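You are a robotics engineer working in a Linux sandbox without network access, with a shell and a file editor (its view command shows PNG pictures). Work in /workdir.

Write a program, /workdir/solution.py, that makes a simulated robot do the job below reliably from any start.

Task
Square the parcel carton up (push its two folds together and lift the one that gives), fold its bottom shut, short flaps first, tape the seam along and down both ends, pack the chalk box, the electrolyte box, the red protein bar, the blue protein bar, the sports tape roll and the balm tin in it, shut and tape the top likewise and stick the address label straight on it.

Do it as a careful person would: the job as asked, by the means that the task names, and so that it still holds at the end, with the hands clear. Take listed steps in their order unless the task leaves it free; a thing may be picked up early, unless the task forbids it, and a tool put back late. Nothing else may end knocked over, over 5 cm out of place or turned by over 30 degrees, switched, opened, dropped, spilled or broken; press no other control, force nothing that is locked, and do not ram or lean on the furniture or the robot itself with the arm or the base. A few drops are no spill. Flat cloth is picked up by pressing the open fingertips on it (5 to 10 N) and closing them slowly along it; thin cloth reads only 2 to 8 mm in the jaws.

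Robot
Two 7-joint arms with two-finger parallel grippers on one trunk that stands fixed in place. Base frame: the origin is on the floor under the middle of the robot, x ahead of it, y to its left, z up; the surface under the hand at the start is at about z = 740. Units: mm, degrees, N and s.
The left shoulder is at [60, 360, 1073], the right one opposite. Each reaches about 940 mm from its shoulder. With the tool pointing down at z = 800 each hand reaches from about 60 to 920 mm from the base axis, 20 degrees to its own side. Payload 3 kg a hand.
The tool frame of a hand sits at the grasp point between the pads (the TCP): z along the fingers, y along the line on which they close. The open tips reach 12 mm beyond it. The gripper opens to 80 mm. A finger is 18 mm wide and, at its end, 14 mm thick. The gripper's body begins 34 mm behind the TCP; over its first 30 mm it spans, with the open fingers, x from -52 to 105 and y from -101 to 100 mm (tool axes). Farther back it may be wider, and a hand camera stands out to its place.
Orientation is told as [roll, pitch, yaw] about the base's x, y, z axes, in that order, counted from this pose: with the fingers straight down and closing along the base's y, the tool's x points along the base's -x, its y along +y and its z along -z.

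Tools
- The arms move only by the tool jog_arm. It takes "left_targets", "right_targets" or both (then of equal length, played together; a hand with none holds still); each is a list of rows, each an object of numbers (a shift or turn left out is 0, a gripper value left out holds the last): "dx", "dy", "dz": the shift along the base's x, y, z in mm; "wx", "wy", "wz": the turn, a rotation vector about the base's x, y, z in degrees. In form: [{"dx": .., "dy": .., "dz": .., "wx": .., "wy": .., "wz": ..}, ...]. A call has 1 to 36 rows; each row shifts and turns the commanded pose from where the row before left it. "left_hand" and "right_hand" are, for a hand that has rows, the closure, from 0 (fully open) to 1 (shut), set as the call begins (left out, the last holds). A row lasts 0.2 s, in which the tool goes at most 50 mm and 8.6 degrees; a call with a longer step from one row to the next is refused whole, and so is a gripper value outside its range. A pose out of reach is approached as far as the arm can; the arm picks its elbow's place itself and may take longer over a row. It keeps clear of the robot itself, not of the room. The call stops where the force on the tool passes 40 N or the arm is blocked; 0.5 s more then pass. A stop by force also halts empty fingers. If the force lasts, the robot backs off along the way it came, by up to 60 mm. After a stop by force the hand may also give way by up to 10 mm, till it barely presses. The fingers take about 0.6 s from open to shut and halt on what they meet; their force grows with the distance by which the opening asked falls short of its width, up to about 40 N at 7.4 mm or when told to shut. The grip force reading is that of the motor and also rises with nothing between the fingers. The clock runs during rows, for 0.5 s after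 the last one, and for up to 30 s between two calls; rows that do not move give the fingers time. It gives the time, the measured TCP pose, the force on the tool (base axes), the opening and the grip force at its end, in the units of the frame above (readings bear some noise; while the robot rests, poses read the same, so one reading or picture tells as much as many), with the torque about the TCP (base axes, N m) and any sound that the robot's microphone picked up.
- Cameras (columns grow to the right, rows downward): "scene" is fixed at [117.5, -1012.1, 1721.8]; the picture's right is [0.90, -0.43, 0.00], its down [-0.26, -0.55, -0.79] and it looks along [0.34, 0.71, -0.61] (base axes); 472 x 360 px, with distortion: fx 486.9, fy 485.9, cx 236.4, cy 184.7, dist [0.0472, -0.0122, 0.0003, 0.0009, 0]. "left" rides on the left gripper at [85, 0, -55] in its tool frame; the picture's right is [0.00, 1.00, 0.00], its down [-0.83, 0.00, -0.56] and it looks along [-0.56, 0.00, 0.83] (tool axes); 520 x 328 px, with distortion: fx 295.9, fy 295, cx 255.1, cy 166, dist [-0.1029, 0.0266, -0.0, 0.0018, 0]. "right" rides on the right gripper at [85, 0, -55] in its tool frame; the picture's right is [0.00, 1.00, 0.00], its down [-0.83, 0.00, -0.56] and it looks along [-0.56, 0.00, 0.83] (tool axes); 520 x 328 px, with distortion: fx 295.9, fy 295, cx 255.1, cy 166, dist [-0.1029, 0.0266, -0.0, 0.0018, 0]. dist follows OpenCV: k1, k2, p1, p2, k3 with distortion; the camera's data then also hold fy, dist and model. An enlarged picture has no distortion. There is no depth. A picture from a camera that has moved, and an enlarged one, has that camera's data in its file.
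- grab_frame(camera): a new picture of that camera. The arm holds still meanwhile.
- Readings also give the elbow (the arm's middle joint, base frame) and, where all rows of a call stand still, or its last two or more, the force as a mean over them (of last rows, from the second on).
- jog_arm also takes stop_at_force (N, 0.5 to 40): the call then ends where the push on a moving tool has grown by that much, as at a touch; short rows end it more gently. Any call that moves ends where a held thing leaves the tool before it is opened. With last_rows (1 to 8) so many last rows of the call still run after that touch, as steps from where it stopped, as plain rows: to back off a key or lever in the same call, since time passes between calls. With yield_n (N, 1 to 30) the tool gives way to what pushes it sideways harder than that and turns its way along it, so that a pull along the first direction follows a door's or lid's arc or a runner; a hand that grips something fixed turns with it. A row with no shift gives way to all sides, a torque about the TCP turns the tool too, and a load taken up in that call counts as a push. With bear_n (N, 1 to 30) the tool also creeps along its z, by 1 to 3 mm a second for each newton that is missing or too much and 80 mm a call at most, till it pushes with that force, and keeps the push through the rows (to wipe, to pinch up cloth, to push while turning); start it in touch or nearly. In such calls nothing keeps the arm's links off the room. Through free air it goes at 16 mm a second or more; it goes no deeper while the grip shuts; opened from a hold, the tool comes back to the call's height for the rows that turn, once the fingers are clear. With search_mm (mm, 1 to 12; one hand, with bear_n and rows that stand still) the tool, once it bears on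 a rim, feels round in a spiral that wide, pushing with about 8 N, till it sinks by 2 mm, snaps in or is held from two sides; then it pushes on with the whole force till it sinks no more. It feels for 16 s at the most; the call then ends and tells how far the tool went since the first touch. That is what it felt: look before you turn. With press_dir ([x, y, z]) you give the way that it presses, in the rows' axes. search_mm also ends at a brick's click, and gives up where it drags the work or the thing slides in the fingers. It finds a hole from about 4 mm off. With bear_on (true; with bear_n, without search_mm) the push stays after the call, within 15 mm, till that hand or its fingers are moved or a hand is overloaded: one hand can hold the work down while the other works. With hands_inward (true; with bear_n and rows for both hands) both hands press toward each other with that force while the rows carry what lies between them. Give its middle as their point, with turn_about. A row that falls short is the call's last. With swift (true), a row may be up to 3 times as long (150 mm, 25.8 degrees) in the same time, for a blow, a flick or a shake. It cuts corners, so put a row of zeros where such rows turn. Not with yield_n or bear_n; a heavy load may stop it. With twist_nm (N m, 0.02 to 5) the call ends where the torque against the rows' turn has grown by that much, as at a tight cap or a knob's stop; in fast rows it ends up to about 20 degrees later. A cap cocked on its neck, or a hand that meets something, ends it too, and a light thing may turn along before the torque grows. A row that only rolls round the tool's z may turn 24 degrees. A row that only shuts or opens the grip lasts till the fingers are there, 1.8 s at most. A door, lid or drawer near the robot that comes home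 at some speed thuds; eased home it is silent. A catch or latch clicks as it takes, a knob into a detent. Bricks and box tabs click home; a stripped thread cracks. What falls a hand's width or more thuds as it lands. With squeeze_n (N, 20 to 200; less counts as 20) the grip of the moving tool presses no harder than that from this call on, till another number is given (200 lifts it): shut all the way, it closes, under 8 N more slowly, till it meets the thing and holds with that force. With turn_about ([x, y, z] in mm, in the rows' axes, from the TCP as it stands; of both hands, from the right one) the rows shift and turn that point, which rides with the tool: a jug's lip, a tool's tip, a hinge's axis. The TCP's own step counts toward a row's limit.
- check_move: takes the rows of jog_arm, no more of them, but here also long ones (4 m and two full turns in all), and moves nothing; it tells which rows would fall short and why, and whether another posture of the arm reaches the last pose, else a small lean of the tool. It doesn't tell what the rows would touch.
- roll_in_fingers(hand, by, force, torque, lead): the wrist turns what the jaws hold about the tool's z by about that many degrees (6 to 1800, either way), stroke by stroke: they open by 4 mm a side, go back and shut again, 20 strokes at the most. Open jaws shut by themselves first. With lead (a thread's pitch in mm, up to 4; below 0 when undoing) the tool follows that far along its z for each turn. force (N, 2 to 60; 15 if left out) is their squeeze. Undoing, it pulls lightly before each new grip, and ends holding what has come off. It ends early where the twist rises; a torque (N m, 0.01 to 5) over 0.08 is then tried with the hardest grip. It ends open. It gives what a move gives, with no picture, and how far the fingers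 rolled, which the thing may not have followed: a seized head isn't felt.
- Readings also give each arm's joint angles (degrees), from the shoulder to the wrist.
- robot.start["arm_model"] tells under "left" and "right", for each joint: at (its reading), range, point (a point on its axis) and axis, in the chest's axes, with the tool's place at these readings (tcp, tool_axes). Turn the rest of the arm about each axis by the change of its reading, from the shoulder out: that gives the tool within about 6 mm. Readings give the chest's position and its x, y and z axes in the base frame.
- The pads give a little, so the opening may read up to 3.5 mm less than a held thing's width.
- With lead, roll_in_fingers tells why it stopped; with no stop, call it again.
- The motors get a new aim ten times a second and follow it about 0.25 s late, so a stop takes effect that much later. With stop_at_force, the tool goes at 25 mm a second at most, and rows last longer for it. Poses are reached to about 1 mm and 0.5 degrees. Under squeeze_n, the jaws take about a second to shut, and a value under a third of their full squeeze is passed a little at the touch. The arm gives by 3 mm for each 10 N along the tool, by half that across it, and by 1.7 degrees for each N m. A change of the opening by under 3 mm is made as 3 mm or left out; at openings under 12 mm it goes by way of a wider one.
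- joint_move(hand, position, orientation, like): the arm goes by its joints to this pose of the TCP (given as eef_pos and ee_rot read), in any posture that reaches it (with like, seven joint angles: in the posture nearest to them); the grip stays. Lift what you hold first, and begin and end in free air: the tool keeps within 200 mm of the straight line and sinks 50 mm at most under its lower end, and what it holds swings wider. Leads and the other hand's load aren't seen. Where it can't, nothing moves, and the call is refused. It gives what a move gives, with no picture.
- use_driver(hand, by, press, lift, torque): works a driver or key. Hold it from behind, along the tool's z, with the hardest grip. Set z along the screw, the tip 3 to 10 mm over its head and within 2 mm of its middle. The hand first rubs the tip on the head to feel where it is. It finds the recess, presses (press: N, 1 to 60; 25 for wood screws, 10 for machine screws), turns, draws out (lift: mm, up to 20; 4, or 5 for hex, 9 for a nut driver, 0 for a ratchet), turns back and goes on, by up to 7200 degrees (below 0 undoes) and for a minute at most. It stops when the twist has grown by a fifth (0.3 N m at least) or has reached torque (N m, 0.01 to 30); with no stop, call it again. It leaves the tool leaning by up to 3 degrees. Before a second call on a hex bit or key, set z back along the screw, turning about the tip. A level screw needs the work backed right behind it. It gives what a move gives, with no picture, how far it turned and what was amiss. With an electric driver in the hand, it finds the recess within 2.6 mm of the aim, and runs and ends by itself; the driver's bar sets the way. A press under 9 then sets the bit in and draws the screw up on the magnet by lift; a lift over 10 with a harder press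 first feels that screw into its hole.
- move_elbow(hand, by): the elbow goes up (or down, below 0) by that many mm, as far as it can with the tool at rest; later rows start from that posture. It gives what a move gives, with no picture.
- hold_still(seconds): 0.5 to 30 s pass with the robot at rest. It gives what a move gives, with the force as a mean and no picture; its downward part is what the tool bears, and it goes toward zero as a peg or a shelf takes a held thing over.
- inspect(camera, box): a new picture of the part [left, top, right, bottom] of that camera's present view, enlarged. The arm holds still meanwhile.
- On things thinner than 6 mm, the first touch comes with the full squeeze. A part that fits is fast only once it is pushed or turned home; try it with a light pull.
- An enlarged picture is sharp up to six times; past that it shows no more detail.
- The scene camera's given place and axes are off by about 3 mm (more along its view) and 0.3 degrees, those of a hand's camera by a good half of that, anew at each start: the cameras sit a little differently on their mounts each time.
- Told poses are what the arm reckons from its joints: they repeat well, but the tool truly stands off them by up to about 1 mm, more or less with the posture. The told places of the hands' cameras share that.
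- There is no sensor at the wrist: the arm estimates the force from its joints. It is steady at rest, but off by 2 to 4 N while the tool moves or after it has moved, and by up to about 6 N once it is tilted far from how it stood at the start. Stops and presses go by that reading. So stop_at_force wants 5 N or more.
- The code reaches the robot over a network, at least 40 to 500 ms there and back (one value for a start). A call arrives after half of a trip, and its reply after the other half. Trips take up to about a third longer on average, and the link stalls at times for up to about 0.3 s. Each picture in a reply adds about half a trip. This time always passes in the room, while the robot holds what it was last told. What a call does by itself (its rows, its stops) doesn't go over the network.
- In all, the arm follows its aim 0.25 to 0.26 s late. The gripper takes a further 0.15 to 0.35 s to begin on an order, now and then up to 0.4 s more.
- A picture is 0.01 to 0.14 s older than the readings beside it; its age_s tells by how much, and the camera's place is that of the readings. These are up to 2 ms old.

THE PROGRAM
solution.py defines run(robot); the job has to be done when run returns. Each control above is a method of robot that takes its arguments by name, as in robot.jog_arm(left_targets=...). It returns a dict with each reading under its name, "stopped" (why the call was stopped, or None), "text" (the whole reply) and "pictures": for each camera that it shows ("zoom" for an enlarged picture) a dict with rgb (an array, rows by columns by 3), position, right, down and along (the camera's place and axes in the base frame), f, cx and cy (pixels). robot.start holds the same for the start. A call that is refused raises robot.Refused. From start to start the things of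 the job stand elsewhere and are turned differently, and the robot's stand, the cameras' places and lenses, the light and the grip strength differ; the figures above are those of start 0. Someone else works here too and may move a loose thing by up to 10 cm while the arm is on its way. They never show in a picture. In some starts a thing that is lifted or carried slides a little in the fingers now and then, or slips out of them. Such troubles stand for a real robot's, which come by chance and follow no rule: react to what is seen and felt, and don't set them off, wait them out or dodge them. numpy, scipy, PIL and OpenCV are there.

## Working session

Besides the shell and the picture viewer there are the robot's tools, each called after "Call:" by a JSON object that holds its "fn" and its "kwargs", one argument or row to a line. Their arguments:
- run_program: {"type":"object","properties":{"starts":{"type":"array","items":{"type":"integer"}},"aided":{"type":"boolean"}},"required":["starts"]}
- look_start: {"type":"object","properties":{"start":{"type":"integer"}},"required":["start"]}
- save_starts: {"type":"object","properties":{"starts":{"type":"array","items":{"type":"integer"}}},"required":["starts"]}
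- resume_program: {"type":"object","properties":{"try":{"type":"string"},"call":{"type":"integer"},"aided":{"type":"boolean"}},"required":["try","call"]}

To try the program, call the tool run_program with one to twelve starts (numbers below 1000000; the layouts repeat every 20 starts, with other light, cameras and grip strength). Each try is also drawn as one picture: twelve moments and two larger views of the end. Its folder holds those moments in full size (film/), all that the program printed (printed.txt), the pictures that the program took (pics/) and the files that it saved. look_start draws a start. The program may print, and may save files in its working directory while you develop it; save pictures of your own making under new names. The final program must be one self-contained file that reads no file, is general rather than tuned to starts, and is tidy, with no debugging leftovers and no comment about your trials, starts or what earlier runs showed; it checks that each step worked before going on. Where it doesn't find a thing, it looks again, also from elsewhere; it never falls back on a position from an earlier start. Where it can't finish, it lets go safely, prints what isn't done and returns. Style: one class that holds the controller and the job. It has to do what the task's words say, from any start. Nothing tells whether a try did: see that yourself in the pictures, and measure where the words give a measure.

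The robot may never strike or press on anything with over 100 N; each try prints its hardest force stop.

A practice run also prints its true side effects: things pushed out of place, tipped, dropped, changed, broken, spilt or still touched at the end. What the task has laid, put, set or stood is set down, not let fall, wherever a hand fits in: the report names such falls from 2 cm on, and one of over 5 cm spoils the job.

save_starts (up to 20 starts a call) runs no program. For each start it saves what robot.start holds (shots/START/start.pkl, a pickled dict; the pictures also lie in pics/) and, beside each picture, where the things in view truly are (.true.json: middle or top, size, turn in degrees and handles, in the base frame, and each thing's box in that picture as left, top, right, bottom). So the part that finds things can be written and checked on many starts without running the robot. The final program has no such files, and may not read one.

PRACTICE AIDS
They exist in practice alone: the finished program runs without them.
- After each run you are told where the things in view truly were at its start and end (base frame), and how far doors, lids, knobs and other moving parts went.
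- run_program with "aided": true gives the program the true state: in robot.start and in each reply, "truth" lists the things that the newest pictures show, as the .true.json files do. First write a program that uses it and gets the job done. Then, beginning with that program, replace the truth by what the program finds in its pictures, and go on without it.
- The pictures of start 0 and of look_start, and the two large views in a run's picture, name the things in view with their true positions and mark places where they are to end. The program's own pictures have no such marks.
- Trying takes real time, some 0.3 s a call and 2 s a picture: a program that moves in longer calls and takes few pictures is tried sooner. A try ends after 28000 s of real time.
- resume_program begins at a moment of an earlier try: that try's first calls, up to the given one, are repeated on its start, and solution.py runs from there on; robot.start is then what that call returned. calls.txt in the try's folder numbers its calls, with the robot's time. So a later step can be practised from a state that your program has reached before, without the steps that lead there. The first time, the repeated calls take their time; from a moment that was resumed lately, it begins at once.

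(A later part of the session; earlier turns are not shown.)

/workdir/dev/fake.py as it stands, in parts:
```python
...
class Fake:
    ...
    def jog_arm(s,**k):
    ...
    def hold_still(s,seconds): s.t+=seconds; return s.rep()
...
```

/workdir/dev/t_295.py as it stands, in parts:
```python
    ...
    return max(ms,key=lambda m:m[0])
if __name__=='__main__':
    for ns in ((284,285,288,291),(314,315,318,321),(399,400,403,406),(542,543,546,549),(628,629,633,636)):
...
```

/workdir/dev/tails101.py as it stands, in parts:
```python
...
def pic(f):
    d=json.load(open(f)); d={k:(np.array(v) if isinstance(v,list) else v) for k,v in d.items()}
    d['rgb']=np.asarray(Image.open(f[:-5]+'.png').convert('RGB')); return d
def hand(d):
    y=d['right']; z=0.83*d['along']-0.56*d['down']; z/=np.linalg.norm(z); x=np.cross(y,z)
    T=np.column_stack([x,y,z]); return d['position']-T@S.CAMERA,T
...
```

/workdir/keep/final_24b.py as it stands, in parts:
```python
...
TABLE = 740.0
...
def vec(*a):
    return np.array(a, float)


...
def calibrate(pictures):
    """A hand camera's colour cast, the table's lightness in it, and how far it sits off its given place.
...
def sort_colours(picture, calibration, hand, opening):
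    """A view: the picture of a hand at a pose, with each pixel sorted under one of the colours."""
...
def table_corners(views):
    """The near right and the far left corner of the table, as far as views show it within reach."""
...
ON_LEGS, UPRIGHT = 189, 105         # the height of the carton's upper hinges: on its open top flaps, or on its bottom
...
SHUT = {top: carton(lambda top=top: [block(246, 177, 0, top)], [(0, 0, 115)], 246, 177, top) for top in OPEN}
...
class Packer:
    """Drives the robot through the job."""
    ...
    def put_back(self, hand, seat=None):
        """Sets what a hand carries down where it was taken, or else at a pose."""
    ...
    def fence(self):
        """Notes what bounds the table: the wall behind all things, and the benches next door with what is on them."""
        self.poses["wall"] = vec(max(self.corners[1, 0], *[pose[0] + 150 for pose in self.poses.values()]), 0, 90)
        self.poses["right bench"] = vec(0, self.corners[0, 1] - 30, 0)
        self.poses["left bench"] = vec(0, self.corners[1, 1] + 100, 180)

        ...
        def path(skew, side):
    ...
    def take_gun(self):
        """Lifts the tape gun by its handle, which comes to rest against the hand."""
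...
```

Call:
{"fn": "run_program", "kwargs": {
  "starts": [295,307,308,309,310,311,312,313,314,315,316,317]
}}

```text
start 295: the program ran to its end; ended at 1442 s after 632 calls; force stops 1, the hardest at 40 N; side effects: none; picture: runs/131_start295/film.png
truly, at the start (base frame, mm): parcel carton middle [551.0, -26.0, 742.0], turned -58.0 degrees; chalk box middle [803.0, 108.0, 757.0], turned -80.0 degrees; parcel carton inside top [513.0, -50.0, 828.0], turned -58.0 degrees; electrolyte box middle [591.0, 251.0, 753.0], turned 12.0 degrees; red protein bar middle [687.0, 169.0, 749.0], turned -87.0 degrees; blue protein bar middle [665.0, 428.0, 749.0], turned -173.0 degrees; sports tape roll middle [441.0, 266.0, 752.0], turned 55.0 degrees; balm tin middle [491.0, 371.0, 751.0], turned 150.0 degrees; address label middle [546.0, -510.0, 815.0], turned -111.0 degrees; parcel carton back wall middle [641.0, -171.0, 752.0], turned to 178.0 degrees (shut 90.0, open 0.0); parcel carton left top flap middle [609.0, 51.0, 749.0], turned to 0.0 degrees (shut 90.0, open 0.0); parcel carton back top flap middle [721.0, -121.0, 752.0], turned to 0.0 degrees (shut 90.0, open 0.0); parcel carton back bottom flap middle [561.0, -220.0, 752.0], turned to 0.0 degrees (shut 90.0, open 0.0); parcel carton right bottom flap middle [583.0, -248.0, 745.0], turned to -0.0 degrees (shut 90.0, open 0.0); parcel carton front top flap middle [631.0, 23.0, 742.0], turned to 0.0 degrees (shut 90.0, open 0.0); parcel carton left wall middle [533.0, 4.0, 749.0], turned to 2.0 degrees (shut 90.0, open 0.0)
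truly, at the end (base frame, mm): parcel carton middle [611.0, -11.0, 792.0], turned -61.0 degrees; address label middle [494.0, -72.0, 845.0], turned 30.0 degrees
truly, parts that move: parcel carton back wall turns from 90 (shut) to 0 (open) degrees: 178 at the start, 46.7 to 178 on the way, 90.2 at the end; parcel carton left top flap turns from 90 (shut) to 0 (open) degrees: 0 at the start, 0 to 120 on the way, 89.9 at the end; parcel carton back top flap turns from 90 (shut) to 0 (open) degrees: 0 at the start, -2.5 to 90.3 on the way, 90.2 at the end; parcel carton back bottom flap turns from 90 (shut) to 0 (open) degrees: 0 at the start, -2.3 to 90.3 on the way, 90 at the end; parcel carton right bottom flap turns from 90 (shut) to 0 (open) degrees: -0 at the start, -0.7 to 119.4 on the way, 89.7 at the end; parcel carton front top flap turns from 90 (shut) to 0 (open) degrees: 0 at the start, -2.1 to 90.3 on the way, 90.2 at the end; parcel carton left wall turns from 90 (shut) to 0 (open) degrees: 2 at the start, 2 to 133.3 on the way, 89.8 at the end; parcel carton left bottom flap turns from 90 (shut) to 0 (open) degrees: 0 at the start, -0.4 to 120.1 on the way, 89.7 at the end
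Trouble in trying to stick the label on: stopped in row 4 (left hand): the force on the tool passed its limit at 40 N (the readings are from after the stop); the commanded pose is now the measured one
The parcel is packed, taped and labelled.

start 307: the program ran to its end; ended at 1278 s after 643 calls; force stops 0; side effects: none; picture: runs/131_start307/film.png
truly, at the start (base frame, mm): parcel carton middle [456.0, 113.0, 742.0], turned -87.0 degrees; chalk box middle [623.0, 224.0, 757.0], turned 122.0 degrees; parcel carton inside top [411.0, 110.0, 828.0], turned -87.0 degrees; electrolyte box middle [390.0, 329.0, 753.0], turned 46.0 degrees; red protein bar middle [302.0, 433.0, 749.0], turned 143.0 degrees; blue protein bar middle [395.0, 511.0, 749.0], turned -84.0 degrees; sports tape roll middle [633.0, 379.0, 752.0], turned -94.0 degrees; balm tin middle [520.0, 412.0, 751.0], turned -19.0 degrees; address label middle [458.0, -406.0, 815.0], turned -94.0 degrees; leaflet middle [785.0, 82.0, 873.0], turned -89.0 degrees; parcel carton back top flap middle [558.0, -52.0, 752.0], turned to 0.0 degrees (shut 90.0, open 0.0); parcel carton back wall middle [465.0, -57.0, 752.0], turned to 178.0 degrees (shut 90.0, open 0.0); parcel carton front top flap middle [549.0, 118.0, 742.0], turned to 0.0 degrees (shut 90.0, open 0.0); parcel carton left top flap middle [544.0, 152.0, 749.0], turned to 0.0 degrees (shut 90.0, open 0.0); red tape gun middle [474.0, -247.0, 769.0], turned -1.0 degrees; parcel carton left wall middle [454.0, 148.0, 749.0], turned to 2.0 degrees (shut 90.0, open 0.0)
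truly, at the end (base frame, mm): parcel carton middle [569.0, 46.0, 792.0], turned -62.0 degrees; address label middle [452.0, -13.0, 845.0], turned 28.0 degrees; parcel carton left top flap middle [455.0, 75.0, 839.0], turned to 89.9 degrees (shut 90.0, open 0.0)
truly, parts that move: parcel carton back top flap turns from 90 (shut) to 0 (open) degrees: 0 at the start, -2.6 to 90.3 on the way, 90.2 at the end; parcel carton back wall turns from 90 (shut) to 0 (open) degrees: 178 at the start, 46.8 to 178 on the way, 90.2 at the end; parcel carton front top flap turns from 90 (shut) to 0 (open) degrees: 0 at the start, -1.6 to 90.3 on the way, 90.2 at the end; parcel carton left top flap turns from 90 (shut) to 0 (open) degrees: 0 at the start, 0 to 120.1 on the way, 89.9 at the end; parcel carton left wall turns from 90 (shut) to 0 (open) degrees: 2 at the start, 2 to 133.2 on the way, 89.8 at the end; parcel carton right wall turns from 90 (shut) to 0 (open) degrees: 2 at the start, 2 to 133.2 on the way, 89.8 at the end; parcel carton right top flap turns from 90 (shut) to 0 (open) degrees: -0 at the start, -0 to 120.4 on the way, 90 at the end; parcel carton back bottom flap turns from 90 (shut) to 0 (open) degrees: 0 at the start, -1.7 to 90.3 on the way, 90 at the end
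The parcel is packed, taped and labelled.

start 308: the program ran to its end; ended at 1176 s after 592 calls; force stops 0; side effects: none; picture: runs/131_start308/film.png
truly, at the start (base frame, mm): parcel carton middle [661.0, 30.0, 742.0], turned -117.0 degrees; chalk box middle [561.0, 460.0, 757.0], turned -175.0 degrees; parcel carton inside top [621.0, 51.0, 828.0], turned -117.0 degrees; electrolyte box middle [722.0, 310.0, 753.0], turned 175.0 degrees; red protein bar middle [549.0, 341.0, 749.0], turned 23.0 degrees; blue protein bar middle [822.0, 171.0, 749.0], turned -81.0 degrees; sports tape roll middle [732.0, 475.0, 752.0], turned 108.0 degrees; balm tin middle [500.0, 251.0, 751.0], turned -15.0 degrees; address label middle [794.0, -465.0, 815.0], turned -93.0 degrees; parcel carton back top flap middle [668.0, -163.0, 752.0], turned to 0.0 degrees (shut 90.0, open 0.0); parcel carton right top flap middle [648.0, -193.0, 745.0], turned to -0.0 degrees (shut 90.0, open 0.0); parcel carton back wall middle [584.0, -121.0, 752.0], turned to 178.0 degrees (shut 90.0, open 0.0); parcel carton right wall middle [568.0, -152.0, 745.0], turned to 2.0 degrees (shut 90.0, open 0.0); red tape gun middle [680.0, -312.0, 769.0], turned 0.0 degrees; parcel carton back bottom flap middle [500.0, -78.0, 752.0], turned to 0.0 degrees (shut 90.0, open 0.0); parcel carton right bottom flap middle [488.0, -112.0, 745.0], turned to -0.0 degrees (shut 90.0, open 0.0)
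truly, at the end (base frame, mm): parcel carton middle [665.0, -10.0, 792.0], turned -63.0 degrees; address label middle [550.0, -69.0, 845.0], turned 27.0 degrees
truly, parts that move: parcel carton back top flap turns from 90 (shut) to 0 (open) degrees: 0 at the start, -2.7 to 90.3 on the way, 90.2 at the end; parcel carton right top flap turns from 90 (shut) to 0 (open) degrees: -0 at the start, -0 to 119.6 on the way, 89.9 at the end; parcel carton back wall turns from 90 (shut) to 0 (open) degrees: 178 at the start, 47.2 to 178 on the way, 90.1 at the end; parcel carton right wall turns from 90 (shut) to 0 (open) degrees: 2 at the start, 2 to 132.8 on the way, 89.9 at the end; parcel carton back bottom flap turns from 90 (shut) to 0 (open) degrees: 0 at the start, -2.5 to 90.3 on the way, 90 at the end; parcel carton right bottom flap turns from 90 (shut) to 0 (open) degrees: -0 at the start, -0.6 to 119.8 on the way, 89.7 at the end; parcel carton left wall turns from 90 (shut) to 0 (open) degrees: 2 at the start, 2 to 132.8 on the way, 89.9 at the end; parcel carton left top flap turns from 90 (shut) to 0 (open) degrees: 0 at the start, 0 to 119.9 on the way, 89.9 at the end
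The parcel is packed, taped and labelled.

start 309: the program ran to its end; ended at 1400 s after 689 calls; force stops 0; side effects: none; picture: runs/131_start309/film.png
truly, at the start (base frame, mm): parcel carton middle [438.0, 115.0, 742.0], turned -90.0 degrees; chalk box middle [640.0, 169.0, 757.0], turned 108.0 degrees; parcel carton inside top [393.0, 115.0, 828.0], turned -90.0 degrees; electrolyte box middle [589.0, 455.0, 753.0], turned 145.0 degrees; red protein bar middle [308.0, 375.0, 749.0], turned 122.0 degrees; blue protein bar middle [417.0, 302.0, 749.0], turned -99.0 degrees; sports tape roll middle [390.0, 461.0, 752.0], turned 96.0 degrees; balm tin middle [529.0, 316.0, 751.0], turned -11.0 degrees; address label middle [513.0, -415.0, 815.0], turned -90.0 degrees; parcel carton back wall middle [438.0, -55.0, 752.0], turned to 178.0 degrees (shut 90.0, open 0.0); parcel carton back bottom flap middle [344.0, -55.0, 752.0], turned to 0.0 degrees (shut 90.0, open 0.0); parcel carton left wall middle [438.0, 150.0, 749.0], turned to 2.0 degrees (shut 90.0, open 0.0); parcel carton front bottom flap middle [344.0, 115.0, 742.0], turned to 0.0 degrees (shut 90.0, open 0.0); parcel carton left bottom flap middle [348.0, 150.0, 749.0], turned to 0.0 degrees (shut 90.0, open 0.0); parcel carton back top flap middle [532.0, -55.0, 752.0], turned to 0.0 degrees (shut 90.0, open 0.0); parcel carton right bottom flap middle [348.0, -90.0, 745.0], turned to -0.0 degrees (shut 90.0, open 0.0)
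truly, at the end (base frame, mm): parcel carton middle [567.0, 28.0, 792.0], turned -61.0 degrees; address label middle [454.0, -35.0, 845.0], turned 29.0 degrees
truly, parts that move: parcel carton back wall turns from 90 (shut) to 0 (open) degrees: 178 at the start, 46.4 to 178 on the way, 90.1 at the end; parcel carton back bottom flap turns from 90 (shut) to 0 (open) degrees: 0 at the start, -1.9 to 90.3 on the way, 90 at the end; parcel carton left wall turns from 90 (shut) to 0 (open) degrees: 2 at the start, 2 to 133.6 on the way, 89.9 at the end; parcel carton front bottom flap turns from 90 (shut) to 0 (open) degrees: 0 at the start, -2.9 to 90.3 on the way, 90 at the end; parcel carton left bottom flap turns from 90 (shut) to 0 (open) degrees: 0 at the start, -0.1 to 120.5 on the way, 89.7 at the end; parcel carton back top flap turns from 90 (shut) to 0 (open) degrees: 0 at the start, -3.5 to 90.3 on the way, 90.2 at the end; parcel carton right bottom flap turns from 90 (shut) to 0 (open) degrees: -0 at the start, -0.1 to 119 on the way, 89.7 at the end; parcel carton right top flap turns from 90 (shut) to 0 (open) degrees: -0 at the start, -0 to 120.1 on the way, 89.9 at the end
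The parcel is packed, taped and labelled.

start 310: the program ran to its end; ended at 1283 s after 697 calls; force stops 0; side effects: none; picture: runs/131_start310/film.png
truly, at the start (base frame, mm): parcel carton middle [588.0, 15.0, 742.0], turned -90.0 degrees; chalk box middle [784.0, 39.0, 757.0], turned 159.0 degrees; parcel carton inside top [543.0, 15.0, 828.0], turned -90.0 degrees; electrolyte box middle [683.0, 218.0, 753.0], turned -129.0 degrees; red protein bar middle [449.0, 349.0, 749.0], turned 103.0 degrees; blue protein bar middle [548.0, 220.0, 749.0], turned -94.0 degrees; sports tape roll middle [573.0, 413.0, 752.0], turned -169.0 degrees; balm tin middle [742.0, 323.0, 751.0], turned -67.0 degrees; address label middle [663.0, -515.0, 815.0], turned -90.0 degrees; red tape gun middle [587.0, -356.0, 769.0], turned 2.0 degrees; parcel carton right wall middle [588.0, -190.0, 745.0], turned to 2.0 degrees (shut 90.0, open 0.0); parcel carton back top flap middle [682.0, -155.0, 752.0], turned to 0.0 degrees (shut 90.0, open 0.0); parcel carton back wall middle [588.0, -155.0, 752.0], turned to 178.0 degrees (shut 90.0, open 0.0); parcel carton right bottom flap middle [498.0, -190.0, 745.0], turned to -0.0 degrees (shut 90.0, open 0.0); parcel carton back bottom flap middle [494.0, -155.0, 752.0], turned to 0.0 degrees (shut 90.0, open 0.0); parcel carton left bottom flap middle [498.0, 50.0, 749.0], turned to 0.0 degrees (shut 90.0, open 0.0)
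truly, at the end (base frame, mm): parcel carton middle [613.0, -7.0, 792.0], turned -62.0 degrees; address label middle [497.0, -69.0, 845.0], turned 28.0 degrees
truly, parts that move: parcel carton right wall turns from 90 (shut) to 0 (open) degrees: 2 at the start, 2 to 133.5 on the way, 89.9 at the end; parcel carton back top flap turns from 90 (shut) to 0 (open) degrees: 0 at the start, -1.9 to 90.3 on the way, 90.2 at the end; parcel carton back wall turns from 90 (shut) to 0 (open) degrees: 178 at the start, 46.5 to 178 on the way, 90.1 at the end; parcel carton right bottom flap turns from 90 (shut) to 0 (open) degrees: -0 at the start, -0.1 to 119.9 on the way, 89.7 at the end; parcel carton back bottom flap turns from 90 (shut) to 0 (open) degrees: 0 at the start, -2.1 to 90.3 on the way, 90 at the end; parcel carton left bottom flap turns from 90 (shut) to 0 (open) degrees: 0 at the start, -0.3 to 120 on the way, 89.7 at the end; parcel carton left top flap turns from 90 (shut) to 0 (open) degrees: 0 at the start, 0 to 120.4 on the way, 89.9 at the end; parcel carton left wall turns from 90 (shut) to 0 (open) degrees: 2 at the start, 2 to 133.5 on the way, 89.9 at the end
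Trouble in trying to make room: stopped in row 5 (left hand): the held thing left the tool; the commanded pose is now the measured one
Trouble in trying to pack the blue protein bar: stopped in row 3 (left hand): the held thing left the tool; the commanded pose is now the measured one
Trouble in trying to pack the balm tin: stopped in row 7 (left hand): the held thing left the tool; the commanded pose is now the measured one
The parcel is packed, taped and labelled.

start 311: the program ran to its end; ended at 1334 s after 644 calls; force stops 0; side effects: none; picture: runs/131_start311/film.png
truly, at the start (base frame, mm): parcel carton middle [492.0, -54.0, 742.0], turned -77.0 degrees; chalk box middle [649.0, 121.0, 757.0], turned -161.0 degrees; parcel carton inside top [449.0, -64.0, 828.0], turned -77.0 degrees; electrolyte box middle [674.0, 249.0, 753.0], turned 44.0 degrees; red protein bar middle [470.0, 218.0, 749.0], turned 99.0 degrees; blue protein bar middle [731.0, 18.0, 749.0], turned -64.0 degrees; sports tape roll middle [417.0, 349.0, 752.0], turned -122.0 degrees; balm tin middle [555.0, 301.0, 751.0], turned 106.0 degrees; address label middle [570.0, -622.0, 815.0], turned -68.0 degrees; parcel carton back wall middle [531.0, -219.0, 752.0], turned to 178.0 degrees (shut 90.0, open 0.0); parcel carton right wall middle [539.0, -254.0, 745.0], turned to 2.0 degrees (shut 90.0, open 0.0); parcel carton back top flap middle [622.0, -198.0, 752.0], turned to 0.0 degrees (shut 90.0, open 0.0); parcel carton back bottom flap middle [439.0, -241.0, 752.0], turned to 0.0 degrees (shut 90.0, open 0.0); parcel carton right bottom flap middle [451.0, -274.0, 745.0], turned to -0.0 degrees (shut 90.0, open 0.0); red tape gun middle [513.0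, -440.0, 769.0], turned 0.0 degrees; parcel carton front top flap middle [583.0, -32.0, 742.0], turned to 0.0 degrees (shut 90.0, open 0.0)
truly, at the end (base frame, mm): parcel carton middle [625.0, 2.0, 792.0], turned -61.0 degrees; address label middle [511.0, -59.0, 845.0], turned 30.0 degrees
truly, parts that move: parcel carton back wall turns from 90 (shut) to 0 (open) degrees: 178 at the start, 46.7 to 178 on the way, 90.1 at the end; parcel carton right wall turns from 90 (shut) to 0 (open) degrees: 2 at the start, 2 to 133.3 on the way, 89.9 at the end; parcel carton back top flap turns from 90 (shut) to 0 (open) degrees: 0 at the start, -2.4 to 90.3 on the way, 90.2 at the end; parcel carton back bottom flap turns from 90 (shut) to 0 (open) degrees: 0 at the start, -2.2 to 90.3 on the way, 90 at the end; parcel carton right bottom flap turns from 90 (shut) to 0 (open) degrees: -0 at the start, -0.4 to 120.1 on the way, 89.7 at the end; parcel carton front top flap turns from 90 (shut) to 0 (open) degrees: 0 at the start, -1.5 to 90.3 on the way, 90.2 at the end; parcel carton left top flap turns from 90 (shut) to 0 (open) degrees: 0 at the start, 0 to 119.5 on the way, 89.9 at the end; parcel carton left wall turns from 90 (shut) to 0 (open) degrees: 2 at the start, 2 to 133.3 on the way, 89.9 at the end
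The parcel is packed, taped and labelled.

start 312: the program ran to its end; ended at 1122 s after 592 calls; force stops 0; side effects: none; picture: runs/131_start312/film.png
truly, at the start (base frame, mm): parcel carton middle [588.0, 37.0, 742.0], turned -81.0 degrees; chalk box middle [737.0, 275.0, 757.0], turned -23.0 degrees; parcel carton inside top [544.0, 30.0, 828.0], turned -81.0 degrees; electrolyte box middle [505.0, 341.0, 753.0], turned -173.0 degrees; red protein bar middle [508.0, 217.0, 749.0], turned 21.0 degrees; blue protein bar middle [616.0, 245.0, 749.0], turned -115.0 degrees; sports tape roll middle [565.0, 428.0, 752.0], turned -73.0 degrees; balm tin middle [877.0, 270.0, 751.0], turned 40.0 degrees; address label middle [777.0, -461.0, 815.0], turned -122.0 degrees; parcel carton back wall middle [616.0, -131.0, 752.0], turned to 178.0 degrees (shut 90.0, open 0.0); parcel carton right wall middle [622.0, -165.0, 745.0], turned to 2.0 degrees (shut 90.0, open 0.0); parcel carton back bottom flap middle [523.0, -146.0, 752.0], turned to 0.0 degrees (shut 90.0, open 0.0); parcel carton back top flap middle [708.0, -115.0, 752.0], turned to 0.0 degrees (shut 90.0, open 0.0); parcel carton right bottom flap middle [533.0, -180.0, 745.0], turned to -0.0 degrees (shut 90.0, open 0.0); red tape gun middle [682.0, -299.0, 769.0], turned 4.0 degrees; parcel carton front bottom flap middle [495.0, 22.0, 742.0], turned to 0.0 degrees (shut 90.0, open 0.0)
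truly, at the end (base frame, mm): parcel carton middle [668.0, 15.0, 792.0], turned -61.0 degrees; address label middle [553.0, -46.0, 845.0], turned 29.0 degrees
truly, parts that move: parcel carton back wall turns from 90 (shut) to 0 (open) degrees: 178 at the start, 46.6 to 178 on the way, 90.1 at the end; parcel carton right wall turns from 90 (shut) to 0 (open) degrees: 2 at the start, 2 to 133.4 on the way, 89.9 at the end; parcel carton back bottom flap turns from 90 (shut) to 0 (open) degrees: 0 at the start, -2.3 to 90.3 on the way, 90 at the end; parcel carton back top flap turns from 90 (shut) to 0 (open) degrees: 0 at the start, -3.1 to 90.3 on the way, 90.2 at the end; parcel carton right bottom flap turns from 90 (shut) to 0 (open) degrees: -0 at the start, -0.1 to 120.2 on the way, 89.7 at the end; parcel carton front bottom flap turns from 90 (shut) to 0 (open) degrees: 0 at the start, -1.6 to 90.3 on the way, 90 at the end; parcel carton left wall turns from 90 (shut) to 0 (open) degrees: 2 at the start, 2 to 133.4 on the way, 89.9 at the end; parcel carton front top flap turns from 90 (shut) to 0 (open) degrees: 0 at the start, -2.1 to 90.3 on the way, 90.2 at the end
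The parcel is packed, taped and labelled.

start 313: the program ran to its end; ended at 1500 s after 695 calls; force stops 0; side effects: none; picture: runs/131_start313/film.png
truly, at the start (base frame, mm): chalk box middle [428.0, 339.0, 757.0], turned 5.0 degrees; parcel carton inside top [347.0, 55.0, 828.0], turned -85.0 degrees; electrolyte box middle [609.0, -71.0, 753.0], turned 123.0 degrees; red protein bar middle [468.0, 274.0, 749.0], turned 178.0 degrees; blue protein bar middle [556.0, 387.0, 749.0], turned 158.0 degrees; sports tape roll middle [416.0, 454.0, 752.0], turned 99.0 degrees; balm tin middle [301.0, 271.0, 751.0], turned -42.0 degrees; address label middle [549.0, -471.0, 815.0], turned -87.0 degrees; leaflet middle [807.0, -25.0, 873.0], turned -90.0 degrees; parcel carton back top flap middle [500.0, -102.0, 752.0], turned to 0.0 degrees (shut 90.0, open 0.0); red tape gun middle [529.0, -290.0, 769.0], turned 2.0 degrees; parcel carton back wall middle [407.0, -110.0, 752.0], turned to 178.0 degrees (shut 90.0, open 0.0); parcel carton front top flap middle [485.0, 67.0, 742.0], turned to 0.0 degrees (shut 90.0, open 0.0); parcel carton left top flap middle [477.0, 102.0, 749.0], turned to 0.0 degrees (shut 90.0, open 0.0); parcel carton left wall middle [388.0, 94.0, 749.0], turned to 2.0 degrees (shut 90.0, open 0.0); label feeder middle [575.0, -470.0, 777.0], turned -87.0 degrees
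truly, at the end (base frame, mm): parcel carton middle [572.0, -2.0, 792.0], turned -62.0 degrees; address label middle [456.0, -59.0, 845.0], turned 28.0 degrees
truly, parts that move: parcel carton back top flap turns from 90 (shut) to 0 (open) degrees: 0 at the start, -2.5 to 90.3 on the way, 90.2 at the end; parcel carton back wall turns from 90 (shut) to 0 (open) degrees: 178 at the start, 47.4 to 178 on the way, 90.1 at the end; parcel carton front top flap turns from 90 (shut) to 0 (open) degrees: 0 at the start, -1.5 to 90.3 on the way, 90.2 at the end; parcel carton left top flap turns from 90 (shut) to 0 (open) degrees: 0 at the start, 0 to 119.9 on the way, 89.9 at the end; parcel carton left wall turns from 90 (shut) to 0 (open) degrees: 2 at the start, 2 to 132.6 on the way, 89.9 at the end; parcel carton right top flap turns from 90 (shut) to 0 (open) degrees: -0 at the start, -0 to 120.2 on the way, 90 at the end; parcel carton right wall turns from 90 (shut) to 0 (open) degrees: 2 at the start, 2 to 132.6 on the way, 89.9 at the end; parcel carton back bottom flap turns from 90 (shut) to 0 (open) degrees: 0 at the start, -2.1 to 90.3 on the way, 90 at the end
Trouble in trying to open the carton: the hands have no room at it
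The parcel is packed, taped and labelled.

start 314: the program ran to its end; ended at 1293 s after 644 calls; force stops 0; side effects: none; picture: runs/131_start314/film.png
truly, at the start (base frame, mm): parcel carton middle [491.0, 128.0, 742.0], turned -75.0 degrees; chalk box middle [382.0, 434.0, 757.0], turned 142.0 degrees; parcel carton inside top [448.0, 116.0, 828.0], turned -75.0 degrees; electrolyte box middle [708.0, 189.0, 753.0], turned -12.0 degrees; red protein bar middle [738.0, 461.0, 749.0], turned 39.0 degrees; blue protein bar middle [533.0, 369.0, 749.0], turned -64.0 degrees; sports tape roll middle [433.0, 574.0, 752.0], turned 76.0 degrees; balm tin middle [542.0, 520.0, 751.0], turned 114.0 degrees; address label middle [562.0, -397.0, 815.0], turned -70.0 degrees; parcel carton back wall middle [536.0, -36.0, 752.0], turned to 178.0 degrees (shut 90.0, open 0.0); parcel carton back bottom flap middle [446.0, -61.0, 752.0], turned to 0.0 degrees (shut 90.0, open 0.0); parcel carton back top flap middle [627.0, -11.0, 752.0], turned to 0.0 degrees (shut 90.0, open 0.0); red tape gun middle [613.0, -200.0, 769.0], turned -5.0 degrees; parcel carton left wall middle [482.0, 162.0, 749.0], turned to 2.0 degrees (shut 90.0, open 0.0); parcel carton front bottom flap middle [400.0, 103.0, 742.0], turned to 0.0 degrees (shut 90.0, open 0.0); parcel carton front top flap middle [581.0, 153.0, 742.0], turned to 0.0 degrees (shut 90.0, open 0.0)
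truly, at the end (base frame, mm): parcel carton middle [590.0, 88.0, 792.0], turned -63.0 degrees; address label middle [472.0, 29.0, 845.0], turned 27.0 degrees; parcel carton left top flap middle [477.0, 119.0, 839.0], turned to 90.0 degrees (shut 90.0, open 0.0)
truly, parts that move: parcel carton back wall turns from 90 (shut) to 0 (open) degrees: 178 at the start, 46.5 to 178 on the way, 90.1 at the end; parcel carton back bottom flap turns from 90 (shut) to 0 (open) degrees: 0 at the start, -2.1 to 90.3 on the way, 90 at the end; parcel carton back top flap turns from 90 (shut) to 0 (open) degrees: 0 at the start, -2.3 to 90.3 on the way, 90.2 at the end; parcel carton left wall turns from 90 (shut) to 0 (open) degrees: 2 at the start, 2 to 133.5 on the way, 89.9 at the end; parcel carton front bottom flap turns from 90 (shut) to 0 (open) degrees: 0 at the start, -2.1 to 90.3 on the way, 90 at the end; parcel carton front top flap turns from 90 (shut) to 0 (open) degrees: 0 at the start, -1.5 to 90.3 on the way, 90.2 at the end; parcel carton right wall turns from 90 (shut) to 0 (open) degrees: 2 at the start, 2 to 133.5 on the way, 89.9 at the end; parcel carton right bottom flap turns from 90 (shut) to 0 (open) degrees: -0 at the start, -0.6 to 118.8 on the way, 89.7 at the end
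The parcel is packed, taped and labelled.

start 315: the program ran to its end; ended at 1189 s after 612 calls; force stops 0; side effects: none; picture: runs/131_start315/film.png
truly, at the start (base frame, mm): chalk box middle [803.0, 107.0, 757.0], turned -80.0 degrees; parcel carton inside top [513.0, -50.0, 828.0], turned -58.0 degrees; electrolyte box middle [591.0, 251.0, 753.0], turned 12.0 degrees; red protein bar middle [687.0, 169.0, 749.0], turned -88.0 degrees; blue protein bar middle [665.0, 428.0, 749.0], turned -173.0 degrees; balm tin middle [491.0, 371.0, 751.0], turned 150.0 degrees; address label middle [545.0, -510.0, 815.0], turned -111.0 degrees; parcel carton back wall middle [641.0, -171.0, 752.0], turned to 178.0 degrees (shut 90.0, open 0.0); red tape gun middle [673.0, -353.0, 769.0], turned 3.0 degrees; parcel carton back bottom flap middle [561.0, -220.0, 752.0], turned to 0.0 degrees (shut 90.0, open 0.0); parcel carton back top flap middle [720.0, -122.0, 752.0], turned to 0.0 degrees (shut 90.0, open 0.0); parcel carton front bottom flap middle [472.0, -76.0, 742.0], turned to 0.0 degrees (shut 90.0, open 0.0); parcel carton front top flap middle [631.0, 23.0, 742.0], turned to 0.0 degrees (shut 90.0, open 0.0); parcel carton left wall middle [533.0, 3.0, 749.0], turned to 2.0 degrees (shut 90.0, open 0.0); parcel carton left bottom flap middle [456.0, -44.0, 749.0], turned to 0.0 degrees (shut 90.0, open 0.0); label feeder middle [570.0, -519.0, 777.0], turned -111.0 degrees
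truly, at the end (base frame, mm): parcel carton middle [615.0, -7.0, 792.0], turned -62.0 degrees; address label middle [497.0, -66.0, 845.0], turned 28.0 degrees
truly, parts that move: parcel carton back wall turns from 90 (shut) to 0 (open) degrees: 178 at the start, 47 to 178 on the way, 90.1 at the end; parcel carton back bottom flap turns from 90 (shut) to 0 (open) degrees: 0 at the start, -2.1 to 90.3 on the way, 90 at the end; parcel carton back top flap turns from 90 (shut) to 0 (open) degrees: 0 at the start, -2.7 to 90.3 on the way, 90.2 at the end; parcel carton front bottom flap turns from 90 (shut) to 0 (open) degrees: 0 at the start, -2 to 90.3 on the way, 90 at the end; parcel carton front top flap turns from 90 (shut) to 0 (open) degrees: 0 at the start, -2.3 to 90.3 on the way, 90.2 at the end; parcel carton left wall turns from 90 (shut) to 0 (open) degrees: 2 at the start, 2 to 133 on the way, 89.9 at the end; parcel carton left bottom flap turns from 90 (shut) to 0 (open) degrees: 0 at the start, -0.2 to 120.6 on the way, 89.7 at the end; parcel carton left top flap turns from 90 (shut) to 0 (open) degrees: 0 at the start, 0 to 120.1 on the way, 89.9 at the end
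The parcel is packed, taped and labelled.

start 316: the program ran to its end; ended at 1248 s after 652 calls; force stops 0; side effects: none; picture: runs/131_start316/film.png
truly, at the start (base frame, mm): parcel carton middle [488.0, 65.0, 742.0], turned -90.0 degrees; chalk box middle [370.0, 416.0, 757.0], turned 121.0 degrees; parcel carton inside top [443.0, 65.0, 828.0], turned -90.0 degrees; electrolyte box middle [720.0, 254.0, 753.0], turned 173.0 degrees; red protein bar middle [347.0, 294.0, 749.0], turned 64.0 degrees; blue protein bar middle [645.0, 397.0, 749.0], turned 117.0 degrees; sports tape roll middle [460.0, 467.0, 752.0], turned -81.0 degrees; balm tin middle [559.0, 424.0, 751.0], turned 13.0 degrees; address label middle [563.0, -465.0, 815.0], turned -90.0 degrees; parcel carton back wall middle [488.0, -105.0, 752.0], turned to 178.0 degrees (shut 90.0, open 0.0); parcel carton back top flap middle [582.0, -105.0, 752.0], turned to 0.0 degrees (shut 90.0, open 0.0); parcel carton right wall middle [488.0, -140.0, 745.0], turned to 2.0 degrees (shut 90.0, open 0.0); parcel carton back bottom flap middle [394.0, -105.0, 752.0], turned to 0.0 degrees (shut 90.0, open 0.0); parcel carton right bottom flap middle [398.0, -140.0, 745.0], turned to -0.0 degrees (shut 90.0, open 0.0); parcel carton front top flap middle [582.0, 65.0, 742.0], turned to 0.0 degrees (shut 90.0, open 0.0); red tape gun middle [487.0, -306.0, 769.0], turned 2.0 degrees
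truly, at the end (base frame, mm): parcel carton middle [614.0, 15.0, 792.0], turned -61.0 degrees; address label middle [498.0, -47.0, 845.0], turned 30.0 degrees
truly, parts that move: parcel carton back wall turns from 90 (shut) to 0 (open) degrees: 178 at the start, 47.1 to 178 on the way, 90.2 at the end; parcel carton back top flap turns from 90 (shut) to 0 (open) degrees: 0 at the start, -1.9 to 90.3 on the way, 90.2 at the end; parcel carton right wall turns from 90 (shut) to 0 (open) degrees: 2 at the start, 2 to 132.9 on the way, 89.8 at the end; parcel carton back bottom flap turns from 90 (shut) to 0 (open) degrees: 0 at the start, -2.3 to 90.3 on the way, 90 at the end; parcel carton right bottom flap turns from 90 (shut) to 0 (open) degrees: -0 at the start, -0 to 120.7 on the way, 89.7 at the end; parcel carton front top flap turns from 90 (shut) to 0 (open) degrees: 0 at the start, -1.5 to 90.3 on the way, 90.2 at the end; parcel carton right top flap turns from 90 (shut) to 0 (open) degrees: -0 at the start, -0 to 120.3 on the way, 90 at the end; parcel carton front bottom flap turns from 90 (shut) to 0 (open) degrees: 0 at the start, -2 to 90.3 on the way, 90 at the end
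The parcel is packed, taped and labelled.

start 317: the program ran to its end; ended at 1332 s after 600 calls; force stops 0; side effects: none; picture: runs/131_start317/film.png
truly, at the start (base frame, mm): parcel carton middle [537.0, 99.0, 742.0], turned -93.0 degrees; chalk box middle [700.0, 521.0, 757.0], turned 96.0 degrees; parcel carton inside top [492.0, 101.0, 828.0], turned -93.0 degrees; electrolyte box middle [640.0, 416.0, 753.0], turned 168.0 degrees; red protein bar middle [500.0, 343.0, 749.0], turned -165.0 degrees; blue protein bar middle [442.0, 434.0, 749.0], turned -62.0 degrees; sports tape roll middle [656.0, 266.0, 752.0], turned -57.0 degrees; balm tin middle [532.0, 481.0, 751.0], turned 86.0 degrees; address label middle [645.0, -462.0, 815.0], turned -73.0 degrees; parcel carton back wall middle [527.0, -71.0, 752.0], turned to 178.0 degrees (shut 90.0, open 0.0); parcel carton back top flap middle [620.0, -76.0, 752.0], turned to 0.0 degrees (shut 90.0, open 0.0); parcel carton right wall middle [525.0, -106.0, 745.0], turned to 2.0 degrees (shut 90.0, open 0.0); parcel carton right top flap middle [614.0, -111.0, 745.0], turned to -0.0 degrees (shut 90.0, open 0.0); parcel carton back bottom flap middle [433.0, -65.0, 752.0], turned to 0.0 degrees (shut 90.0, open 0.0); parcel carton right bottom flap middle [435.0, -101.0, 745.0], turned to -0.0 degrees (shut 90.0, open 0.0); parcel carton front top flap middle [630.0, 93.0, 742.0], turned to 0.0 degrees (shut 90.0, open 0.0)
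truly, at the end (base frame, mm): parcel carton middle [618.0, 10.0, 792.0], turned -62.0 degrees; address label middle [502.0, -50.0, 845.0], turned 28.0 degrees
truly, parts that move: parcel carton back wall turns from 90 (shut) to 0 (open) degrees: 178 at the start, 47.7 to 178 on the way, 90.1 at the end; parcel carton back top flap turns from 90 (shut) to 0 (open) degrees: 0 at the start, -2.4 to 90.3 on the way, 90.2 at the end; parcel carton right wall turns from 90 (shut) to 0 (open) degrees: 2 at the start, 2 to 132.3 on the way, 89.9 at the end; parcel carton right top flap turns from 90 (shut) to 0 (open) degrees: -0 at the start, -0 to 119.5 on the way, 89.9 at the end; parcel carton back bottom flap turns from 90 (shut) to 0 (open) degrees: 0 at the start, -2.1 to 90.3 on the way, 90 at the end; parcel carton right bottom flap turns from 90 (shut) to 0 (open) degrees: -0 at the start, -0 to 118.7 on the way, 89.7 at the end; parcel carton front top flap turns from 90 (shut) to 0 (open) degrees: 0 at the start, -2.3 to 90.2 on the way, 90.2 at the end; parcel carton left wall turns from 90 (shut) to 0 (open) degrees: 2 at the start, 2 to 132.3 on the way, 89.9 at the end
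The parcel is packed, taped and labelled.
```

```bash
cd /workdir; S="295 307 308 309 310 311 312 313 314 315 316 317"; python3 dev/tails101.py 131 $S 2>&1 | sed -E 's/q=[0-9.]+ off=\[[^]]*\]//g' | paste - - -; python3 dev/ends.py 131 $S; python3 - <<'E'
from PIL import Image
a=Image.open('chk/ends.png').resize((800,450),Image.LANCZOS); b=Image.open('chk/insides.png').resize((800,450),Image.LANCZOS)
M=Image.new('RGB',(1600,450)); M.paste(a,(0,0)); M.paste(b,(800,0)); M.save('chk/m.png')
E
sed -n '/    def stick_label/,/^def run/p' solution.py; cat runs/123_start267/printed.txt | grep -i "label on" | cut -c1-120; tail -n 42 runs/131_start295/calls.txt | awk '{printf "%s:%s:%s ", $1,$2,substr($4,1,5)}'
```

```text
295  tails=[62, 62] |  tails=[99, 99]	307  tails=[64, 64] |  tails=[99, 99]	308  tails=[63, 59] |  tails=[99, 99]
309  tails=[65, 61] |  tails=[99, 99]	310  tails=[64, 62] |  tails=[99, 99]	311  tails=[63, 63] |  tails=[99, 99]
312  tails=[63, 62] |  tails=[99, 99]	313  tails=[63, 63] |  tails=[99, 99]	314  tails=[61, 62] |  tails=[99, 99]
315  tails=[63, 61] |  tails=[99, 99]	316  tails=[66, 64] |  tails=[99, 99]	317  tails=[63, 65] |  tails=[99, 99]
    def stick_label(self):
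        """Lays the label on the near flap, along the seam, presses it down all over and sees that it lies straight."""
        def hold(height):
            """The label's far end stays in place, while the hand steepens to keep its body off the carton's edge."""
            back, pitch = np.interp(height, heights, [97, 95.5, 85, 73.5]), np.interp(height, heights, [54, 50, 44, 40])
            load = self.loads["right"]
            tool = rot(far, 54 - pitch) @ rot(Z, heading(s) - load.seat[2]) @ load.grip[1]
            return middle + s * (62 - back) + Z * height + 12 * (s * cos(pitch) - Z * sin(pitch) - tool[:, 2]), tool

        def dab(along, height):
            return middle + s * along + Z * (14.9 + height), lean(-s, 30)

        heights = (44, 53, 71, 85)
        self.set_jaws("left", 30)
        for _ in range(4):
            seat, (centre, s, far) = self.poses["carton"], self.place("carton")
            middle = centre - far * 43.5 + Z * UPRIGHT
            if "right" in self.loads:
                self.swing("right", [hold(130), hold(heights[-1]), hold(heights[0])])
            self.swing("left", [dab(130, 90), dab(45, 0), dab(-50, 0)])
            if self.sight("carton", [self.look("left")]) and self.is_at("carton", seat):
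                break
            self.watch()
        else:
            raise Trouble("the carton does not stay in one place")
        self.poses["carton"] = seat     # one close view tells that it has stayed, but two tell its yaw better
        if "right" in self.loads:
            self.move(right=[hold(h) for h in reversed(heights)], step=6)
            self.move(left=dab(42, 15))
            self.move(left=dab(42, -3), step=3)
            self.release("right", 16)
            self.nudge("right", -s * 30 + Z * 10, step=3)
            self.nudge("right", -s * 60 + Z * 80)
        for opening in (4, 30, 50):
            self.move(left=[dab(45, 8)] * 3, jaws=dict(left=opening), step=20)
            self.move(left=[dab(along, h) for along in np.linspace(45, -50, 7) for h in (5, 1, -3, -3, 5)], step=20)
        self.nudge("left", Z * 100 + s * 40)
        self.watch()
        quality, pose = fit([self.look(h) for h in HANDS], STUCK_LABEL, vec(*middle[:2], heading(s)))
        if quality < 0.8 or abs(wrap(pose[2] - self.poses["carton"][2], 180)) > 6:
            raise Trouble("it does not lie flat and straight")


def run(robot):
Trouble in trying to stick the label on: stopped in row 4 (left hand): the force on the tool passed its limit at 40 N (t
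591:1346.0:joint 592:1348.7:joint 593:1350.6:jog_a 594:1352.9:joint 595:1354.0:jog_a 596:1354.5:grab_ 597:1359.2:jog_a 598:1360.8:jog_a 599:1363.0:jog_a 600:1364.9:jog_a 601:1368.0:jog_a 602:1369.5:jog_a 603:1371.1:jog_a 604:1372.7:jog_a 605:1374.8:jog_a 606:1377.0:jog_a 607:1379.0:jog_a 608:1381.1:jog_a 609:1383.2:jog_a 610:1385.1:jog_a 611:1389.5:joint 612:1390.7:jog_a 613:1393.3:joint 614:1394.5:jog_a 615:1396.6:jog_a 616:1399.4:joint 617:1400.5:jog_a 618:1400.9:grab_ 619:1403.8:jog_a 620:1411.7:jog_a 621:1414.0:jog_a 622:1422.1:jog_a 623:1424.5:jog_a 624:1432.4:jog_a 625:1433.9:jog_a 626:1436.5:joint 627:1437.7:jog_a 628:1438.8:jog_a 629:1439.3:grab_ 630:1440.1:grab_ 631:1440.8:grab_ 632:1441.5:grab_ 
```

View /workdir/chk/m.png

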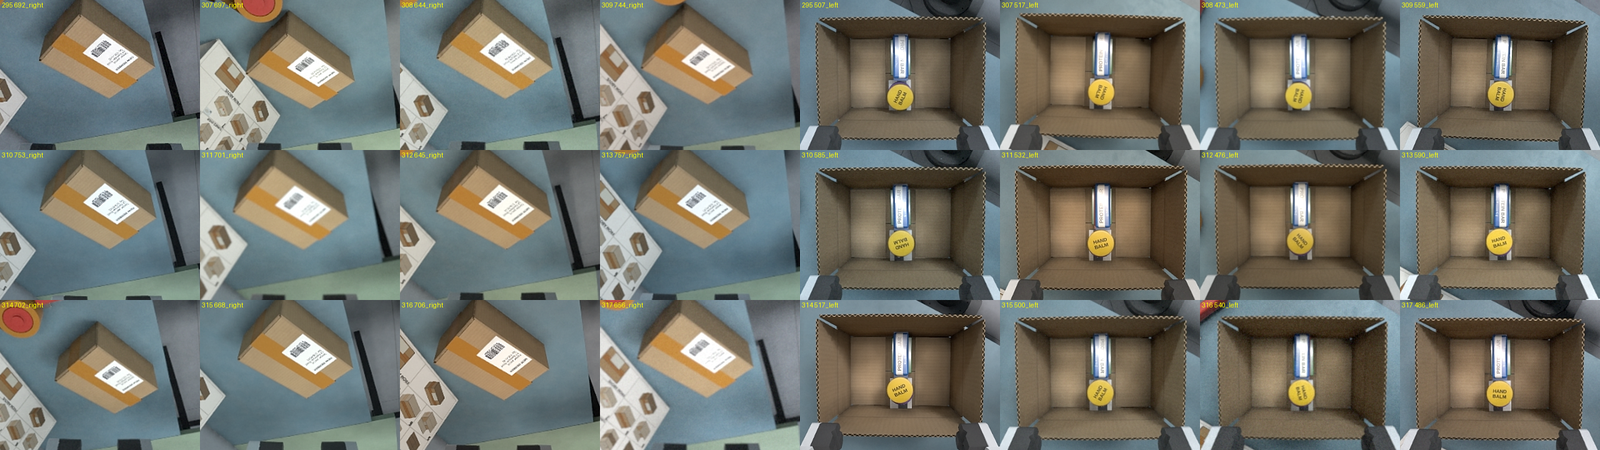

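```bash
cd /workdir; cat > solution.py <<'E'
import numpy as np
def run(robot):
    def show(t, r): print(t, np.round(r['left_eef_pos'],1), np.round(r['left_wrist_force']), r['left_opening'], (r.get('stopped') or '')[:75])
    show('start', robot.start)
    rows = [dict(dz=float(z)) for z in (-3, -4, -4, 0, 8)]
    show('dab', robot.jog_arm(left_targets=rows))
    robot.grab_frame(camera='right'); robot.grab_frame(camera='left')
    r = robot.hold_still(seconds=.5)
    r = robot.jog_arm(left_targets=[dict(dz=float(robot.start['left_eef_pos'][2] - 3 - r['left_eef_pos'][2]))])
    for k in range(4): show('step', robot.jog_arm(left_targets=[dict(dz=-2.)]))
E
sed -n 214,226p runs/130_start295/calls.txt | awk '{printf "%s:%s:%s ", $1,$2,substr($4,1,5)}'; grep -n grab_frame runs/130_start295/calls.txt | awk '$1+0>185 && $1+0<250{printf "%s ", $1+0}'
```

```text
214:506.2:jog_a 215:506.8:grab_ 216:509.1:joint 217:510.2:jog_a 218:510.6:grab_ 219:511.8:grab_ 220:516.6:jog_a 221:519.7:joint 222:520.8:jog_a 223:523.4:jog_a 224:525.0:jog_a 225:526.2:jog_a 226:527.3:jog_a 187 191 209 212 215 218 219 242 243 246 249 
```

Call:
{"fn": "resume_program", "kwargs": {
  "try": "131_start295",
  "call": 603
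}}

```text
start 295: the program ran to its end; ended at 1382 s after 9 calls; force stops 0; side effects: member label is still touched; picture: runs/132_start295/film.png
truly, at the start (base frame, mm): parcel carton middle [551.0, -26.0, 742.0], turned -58.0 degrees; chalk box middle [803.0, 108.0, 757.0], turned -80.0 degrees; parcel carton inside top [513.0, -50.0, 828.0], turned -58.0 degrees; electrolyte box middle [591.0, 251.0, 753.0], turned 12.0 degrees; red protein bar middle [687.0, 169.0, 749.0], turned -87.0 degrees; blue protein bar middle [665.0, 428.0, 749.0], turned -173.0 degrees; sports tape roll middle [441.0, 266.0, 752.0], turned 55.0 degrees; balm tin middle [491.0, 371.0, 751.0], turned 150.0 degrees; address label middle [546.0, -510.0, 815.0], turned -111.0 degrees; parcel carton back wall middle [641.0, -171.0, 752.0], turned to 178.0 degrees (shut 90.0, open 0.0); parcel carton left top flap middle [609.0, 51.0, 749.0], turned to 0.0 degrees (shut 90.0, open 0.0); parcel carton back top flap middle [721.0, -121.0, 752.0], turned to 0.0 degrees (shut 90.0, open 0.0); parcel carton back bottom flap middle [561.0, -220.0, 752.0], turned to 0.0 degrees (shut 90.0, open 0.0); parcel carton right bottom flap middle [583.0, -248.0, 745.0], turned to -0.0 degrees (shut 90.0, open 0.0); parcel carton front top flap middle [631.0, 23.0, 742.0], turned to 0.0 degrees (shut 90.0, open 0.0); parcel carton left wall middle [533.0, 4.0, 749.0], turned to 2.0 degrees (shut 90.0, open 0.0)
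truly, at the end (base frame, mm): parcel carton middle [610.0, -10.0, 792.0], turned -62.0 degrees; address label middle [493.0, -70.0, 845.0], turned 29.0 degrees; parcel carton back top flap middle [496.0, -72.0, 843.0], turned to 90.2 degrees (shut 90.0, open 0.0); parcel carton left top flap middle [497.0, 18.0, 839.0], turned to 90.0 degrees (shut 90.0, open 0.0); parcel carton back wall middle [458.0, -93.0, 792.0], turned to 90.2 degrees (shut 90.0, open 0.0); parcel carton front top flap middle [572.0, -30.0, 843.0], turned to 90.2 degrees (shut 90.0, open 0.0); parcel carton left wall middle [476.0, 56.0, 792.0], turned to 89.8 degrees (shut 90.0, open 0.0); parcel carton right top flap middle [572.0, -120.0, 839.0], turned to 90.0 degrees (shut 90.0, open 0.0); parcel carton right bottom flap middle [572.0, -120.0, 745.0], turned to 89.7 degrees (shut 90.0, open 0.0); parcel carton right wall middle [592.0, -159.0, 792.0], turned to 89.8 degrees (shut 90.0, open 0.0); red tape gun middle [675.0, -329.0, 769.0], turned 5.0 degrees; label feeder middle [570.0, -519.0, 777.0], turned -111.0 degrees; leaflet middle [974.0, -103.0, 873.0], turned -90.0 degrees
truly, parts that move: parcel carton back wall turns from 90 (shut) to 0 (open) degrees: 178 at the start, 46.7 to 178 on the way, 90.2 at the end; parcel carton left top flap turns from 90 (shut) to 0 (open) degrees: 0 at the start, 0 to 120 on the way, 90 at the end; parcel carton back top flap turns from 90 (shut) to 0 (open) degrees: 0 at the start, -2.5 to 90.3 on the way, 90.2 at the end; parcel carton back bottom flap turns from 90 (shut) to 0 (open) degrees: 0 at the start, -2.3 to 90.3 on the way, 90 at the end; parcel carton right bottom flap turns from 90 (shut) to 0 (open) degrees: -0 at the start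, -0.7 to 119.4 on the way, 89.7 at the end; parcel carton front top flap turns from 90 (shut) to 0 (open) degrees: 0 at the start, -2.1 to 90.3 on the way, 90.2 at the end; parcel carton left wall turns from 90 (shut) to 0 (open) degrees: 2 at the start, 2 to 133.3 on the way, 89.8 at the end; parcel carton left bottom flap turns from 90 (shut) to 0 (open) degrees: 0 at the start, -0.4 to 120.1 on the way, 89.7 at the end
start [472.3 -32.1 867.7] [ 0.  0. -0.] 4.1 
dab [472.  -32.  864.8] [-1.  0. -0.] 4.1 
step [472.2 -32.1 863.1] [-1.  0.  1.] 4.1 
step [472.5 -32.  860.3] [-1.  1.  1.] 4.1 
step [472.6 -32.3 860. ] [-1.  0.  5.] 4.1 
step [472.6 -32.3 860. ] [-2.  0.  9.] 4.1
```

```bash
cd /workdir && cp solution.py dev/r_dab.py && cp keep/final_24b.py solution.py
```

```text
(no output)
```

```bash
cd /workdir; cat > dev/r_gun.py <<'E'
exec(open('dev/t_295.py').read().split("if __name__")[0])
import pickle
ls=sorted(glob.glob(P+'/*_left.json'),key=lambda f:int(os.path.basename(f).split('_')[0]))
cams=dict(right=cal,left=calibrate([pic(f) for f in ls[1:4]]))
corners=table_corners([sort_colours(pic(f),cams[h],hand(pic(f)),80) for h,F in (('left',ls),('right',fs)) for f in F[1:4]])
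src=open('keep/final_24b.py').read().split('\ndef run(robot)')[0]
open('solution.py','w').write(src+f'''
def run(robot):
    import pickle
    b = Packer(robot); b.cameras, b.corners = pickle.loads({pickle.dumps((cams,corners))!r})
    b.site = vec(530, -45, TABLE); b.things["carton"] = SHUT[ON_LEGS]
    b.poses = {{"carton": vec(530, -45, 117), "label": vec(546, -510, -111), "leaflet": vec(974, -103, 0), "tape gun": vec(640, -350, 3)}}
    b.fence(); b.gun_seat = b.gun_home = vec(640, -335, 3); b.fallen.add("tape gun")
    for n in ("lift_gun_off", "free_gun", "flip_gun", "topple", "lift"):
        setattr(b, n, (lambda f, n: lambda *a: (print(n, round(b.last["clock"])), f(*a)))(getattr(b, n), n))
    b.take_gun(); b.put_back("right"); print("recovered", b.poses["tape gun"].round())
''')
E
python3 dev/r_gun.py && python3 -c "import solution" && sed -n 236,243p runs/130_start295/calls.txt | tr '\n' ';'
```

```text
236 545.8 s jog_arm;237 551.5 s jog_arm;238 553.4 s jog_arm;239 556.1 s jog_arm;240 559.6 s joint_move;241 560.7 s jog_arm;242 561.1 s grab_frame;243 562.2 s grab_frame;
```

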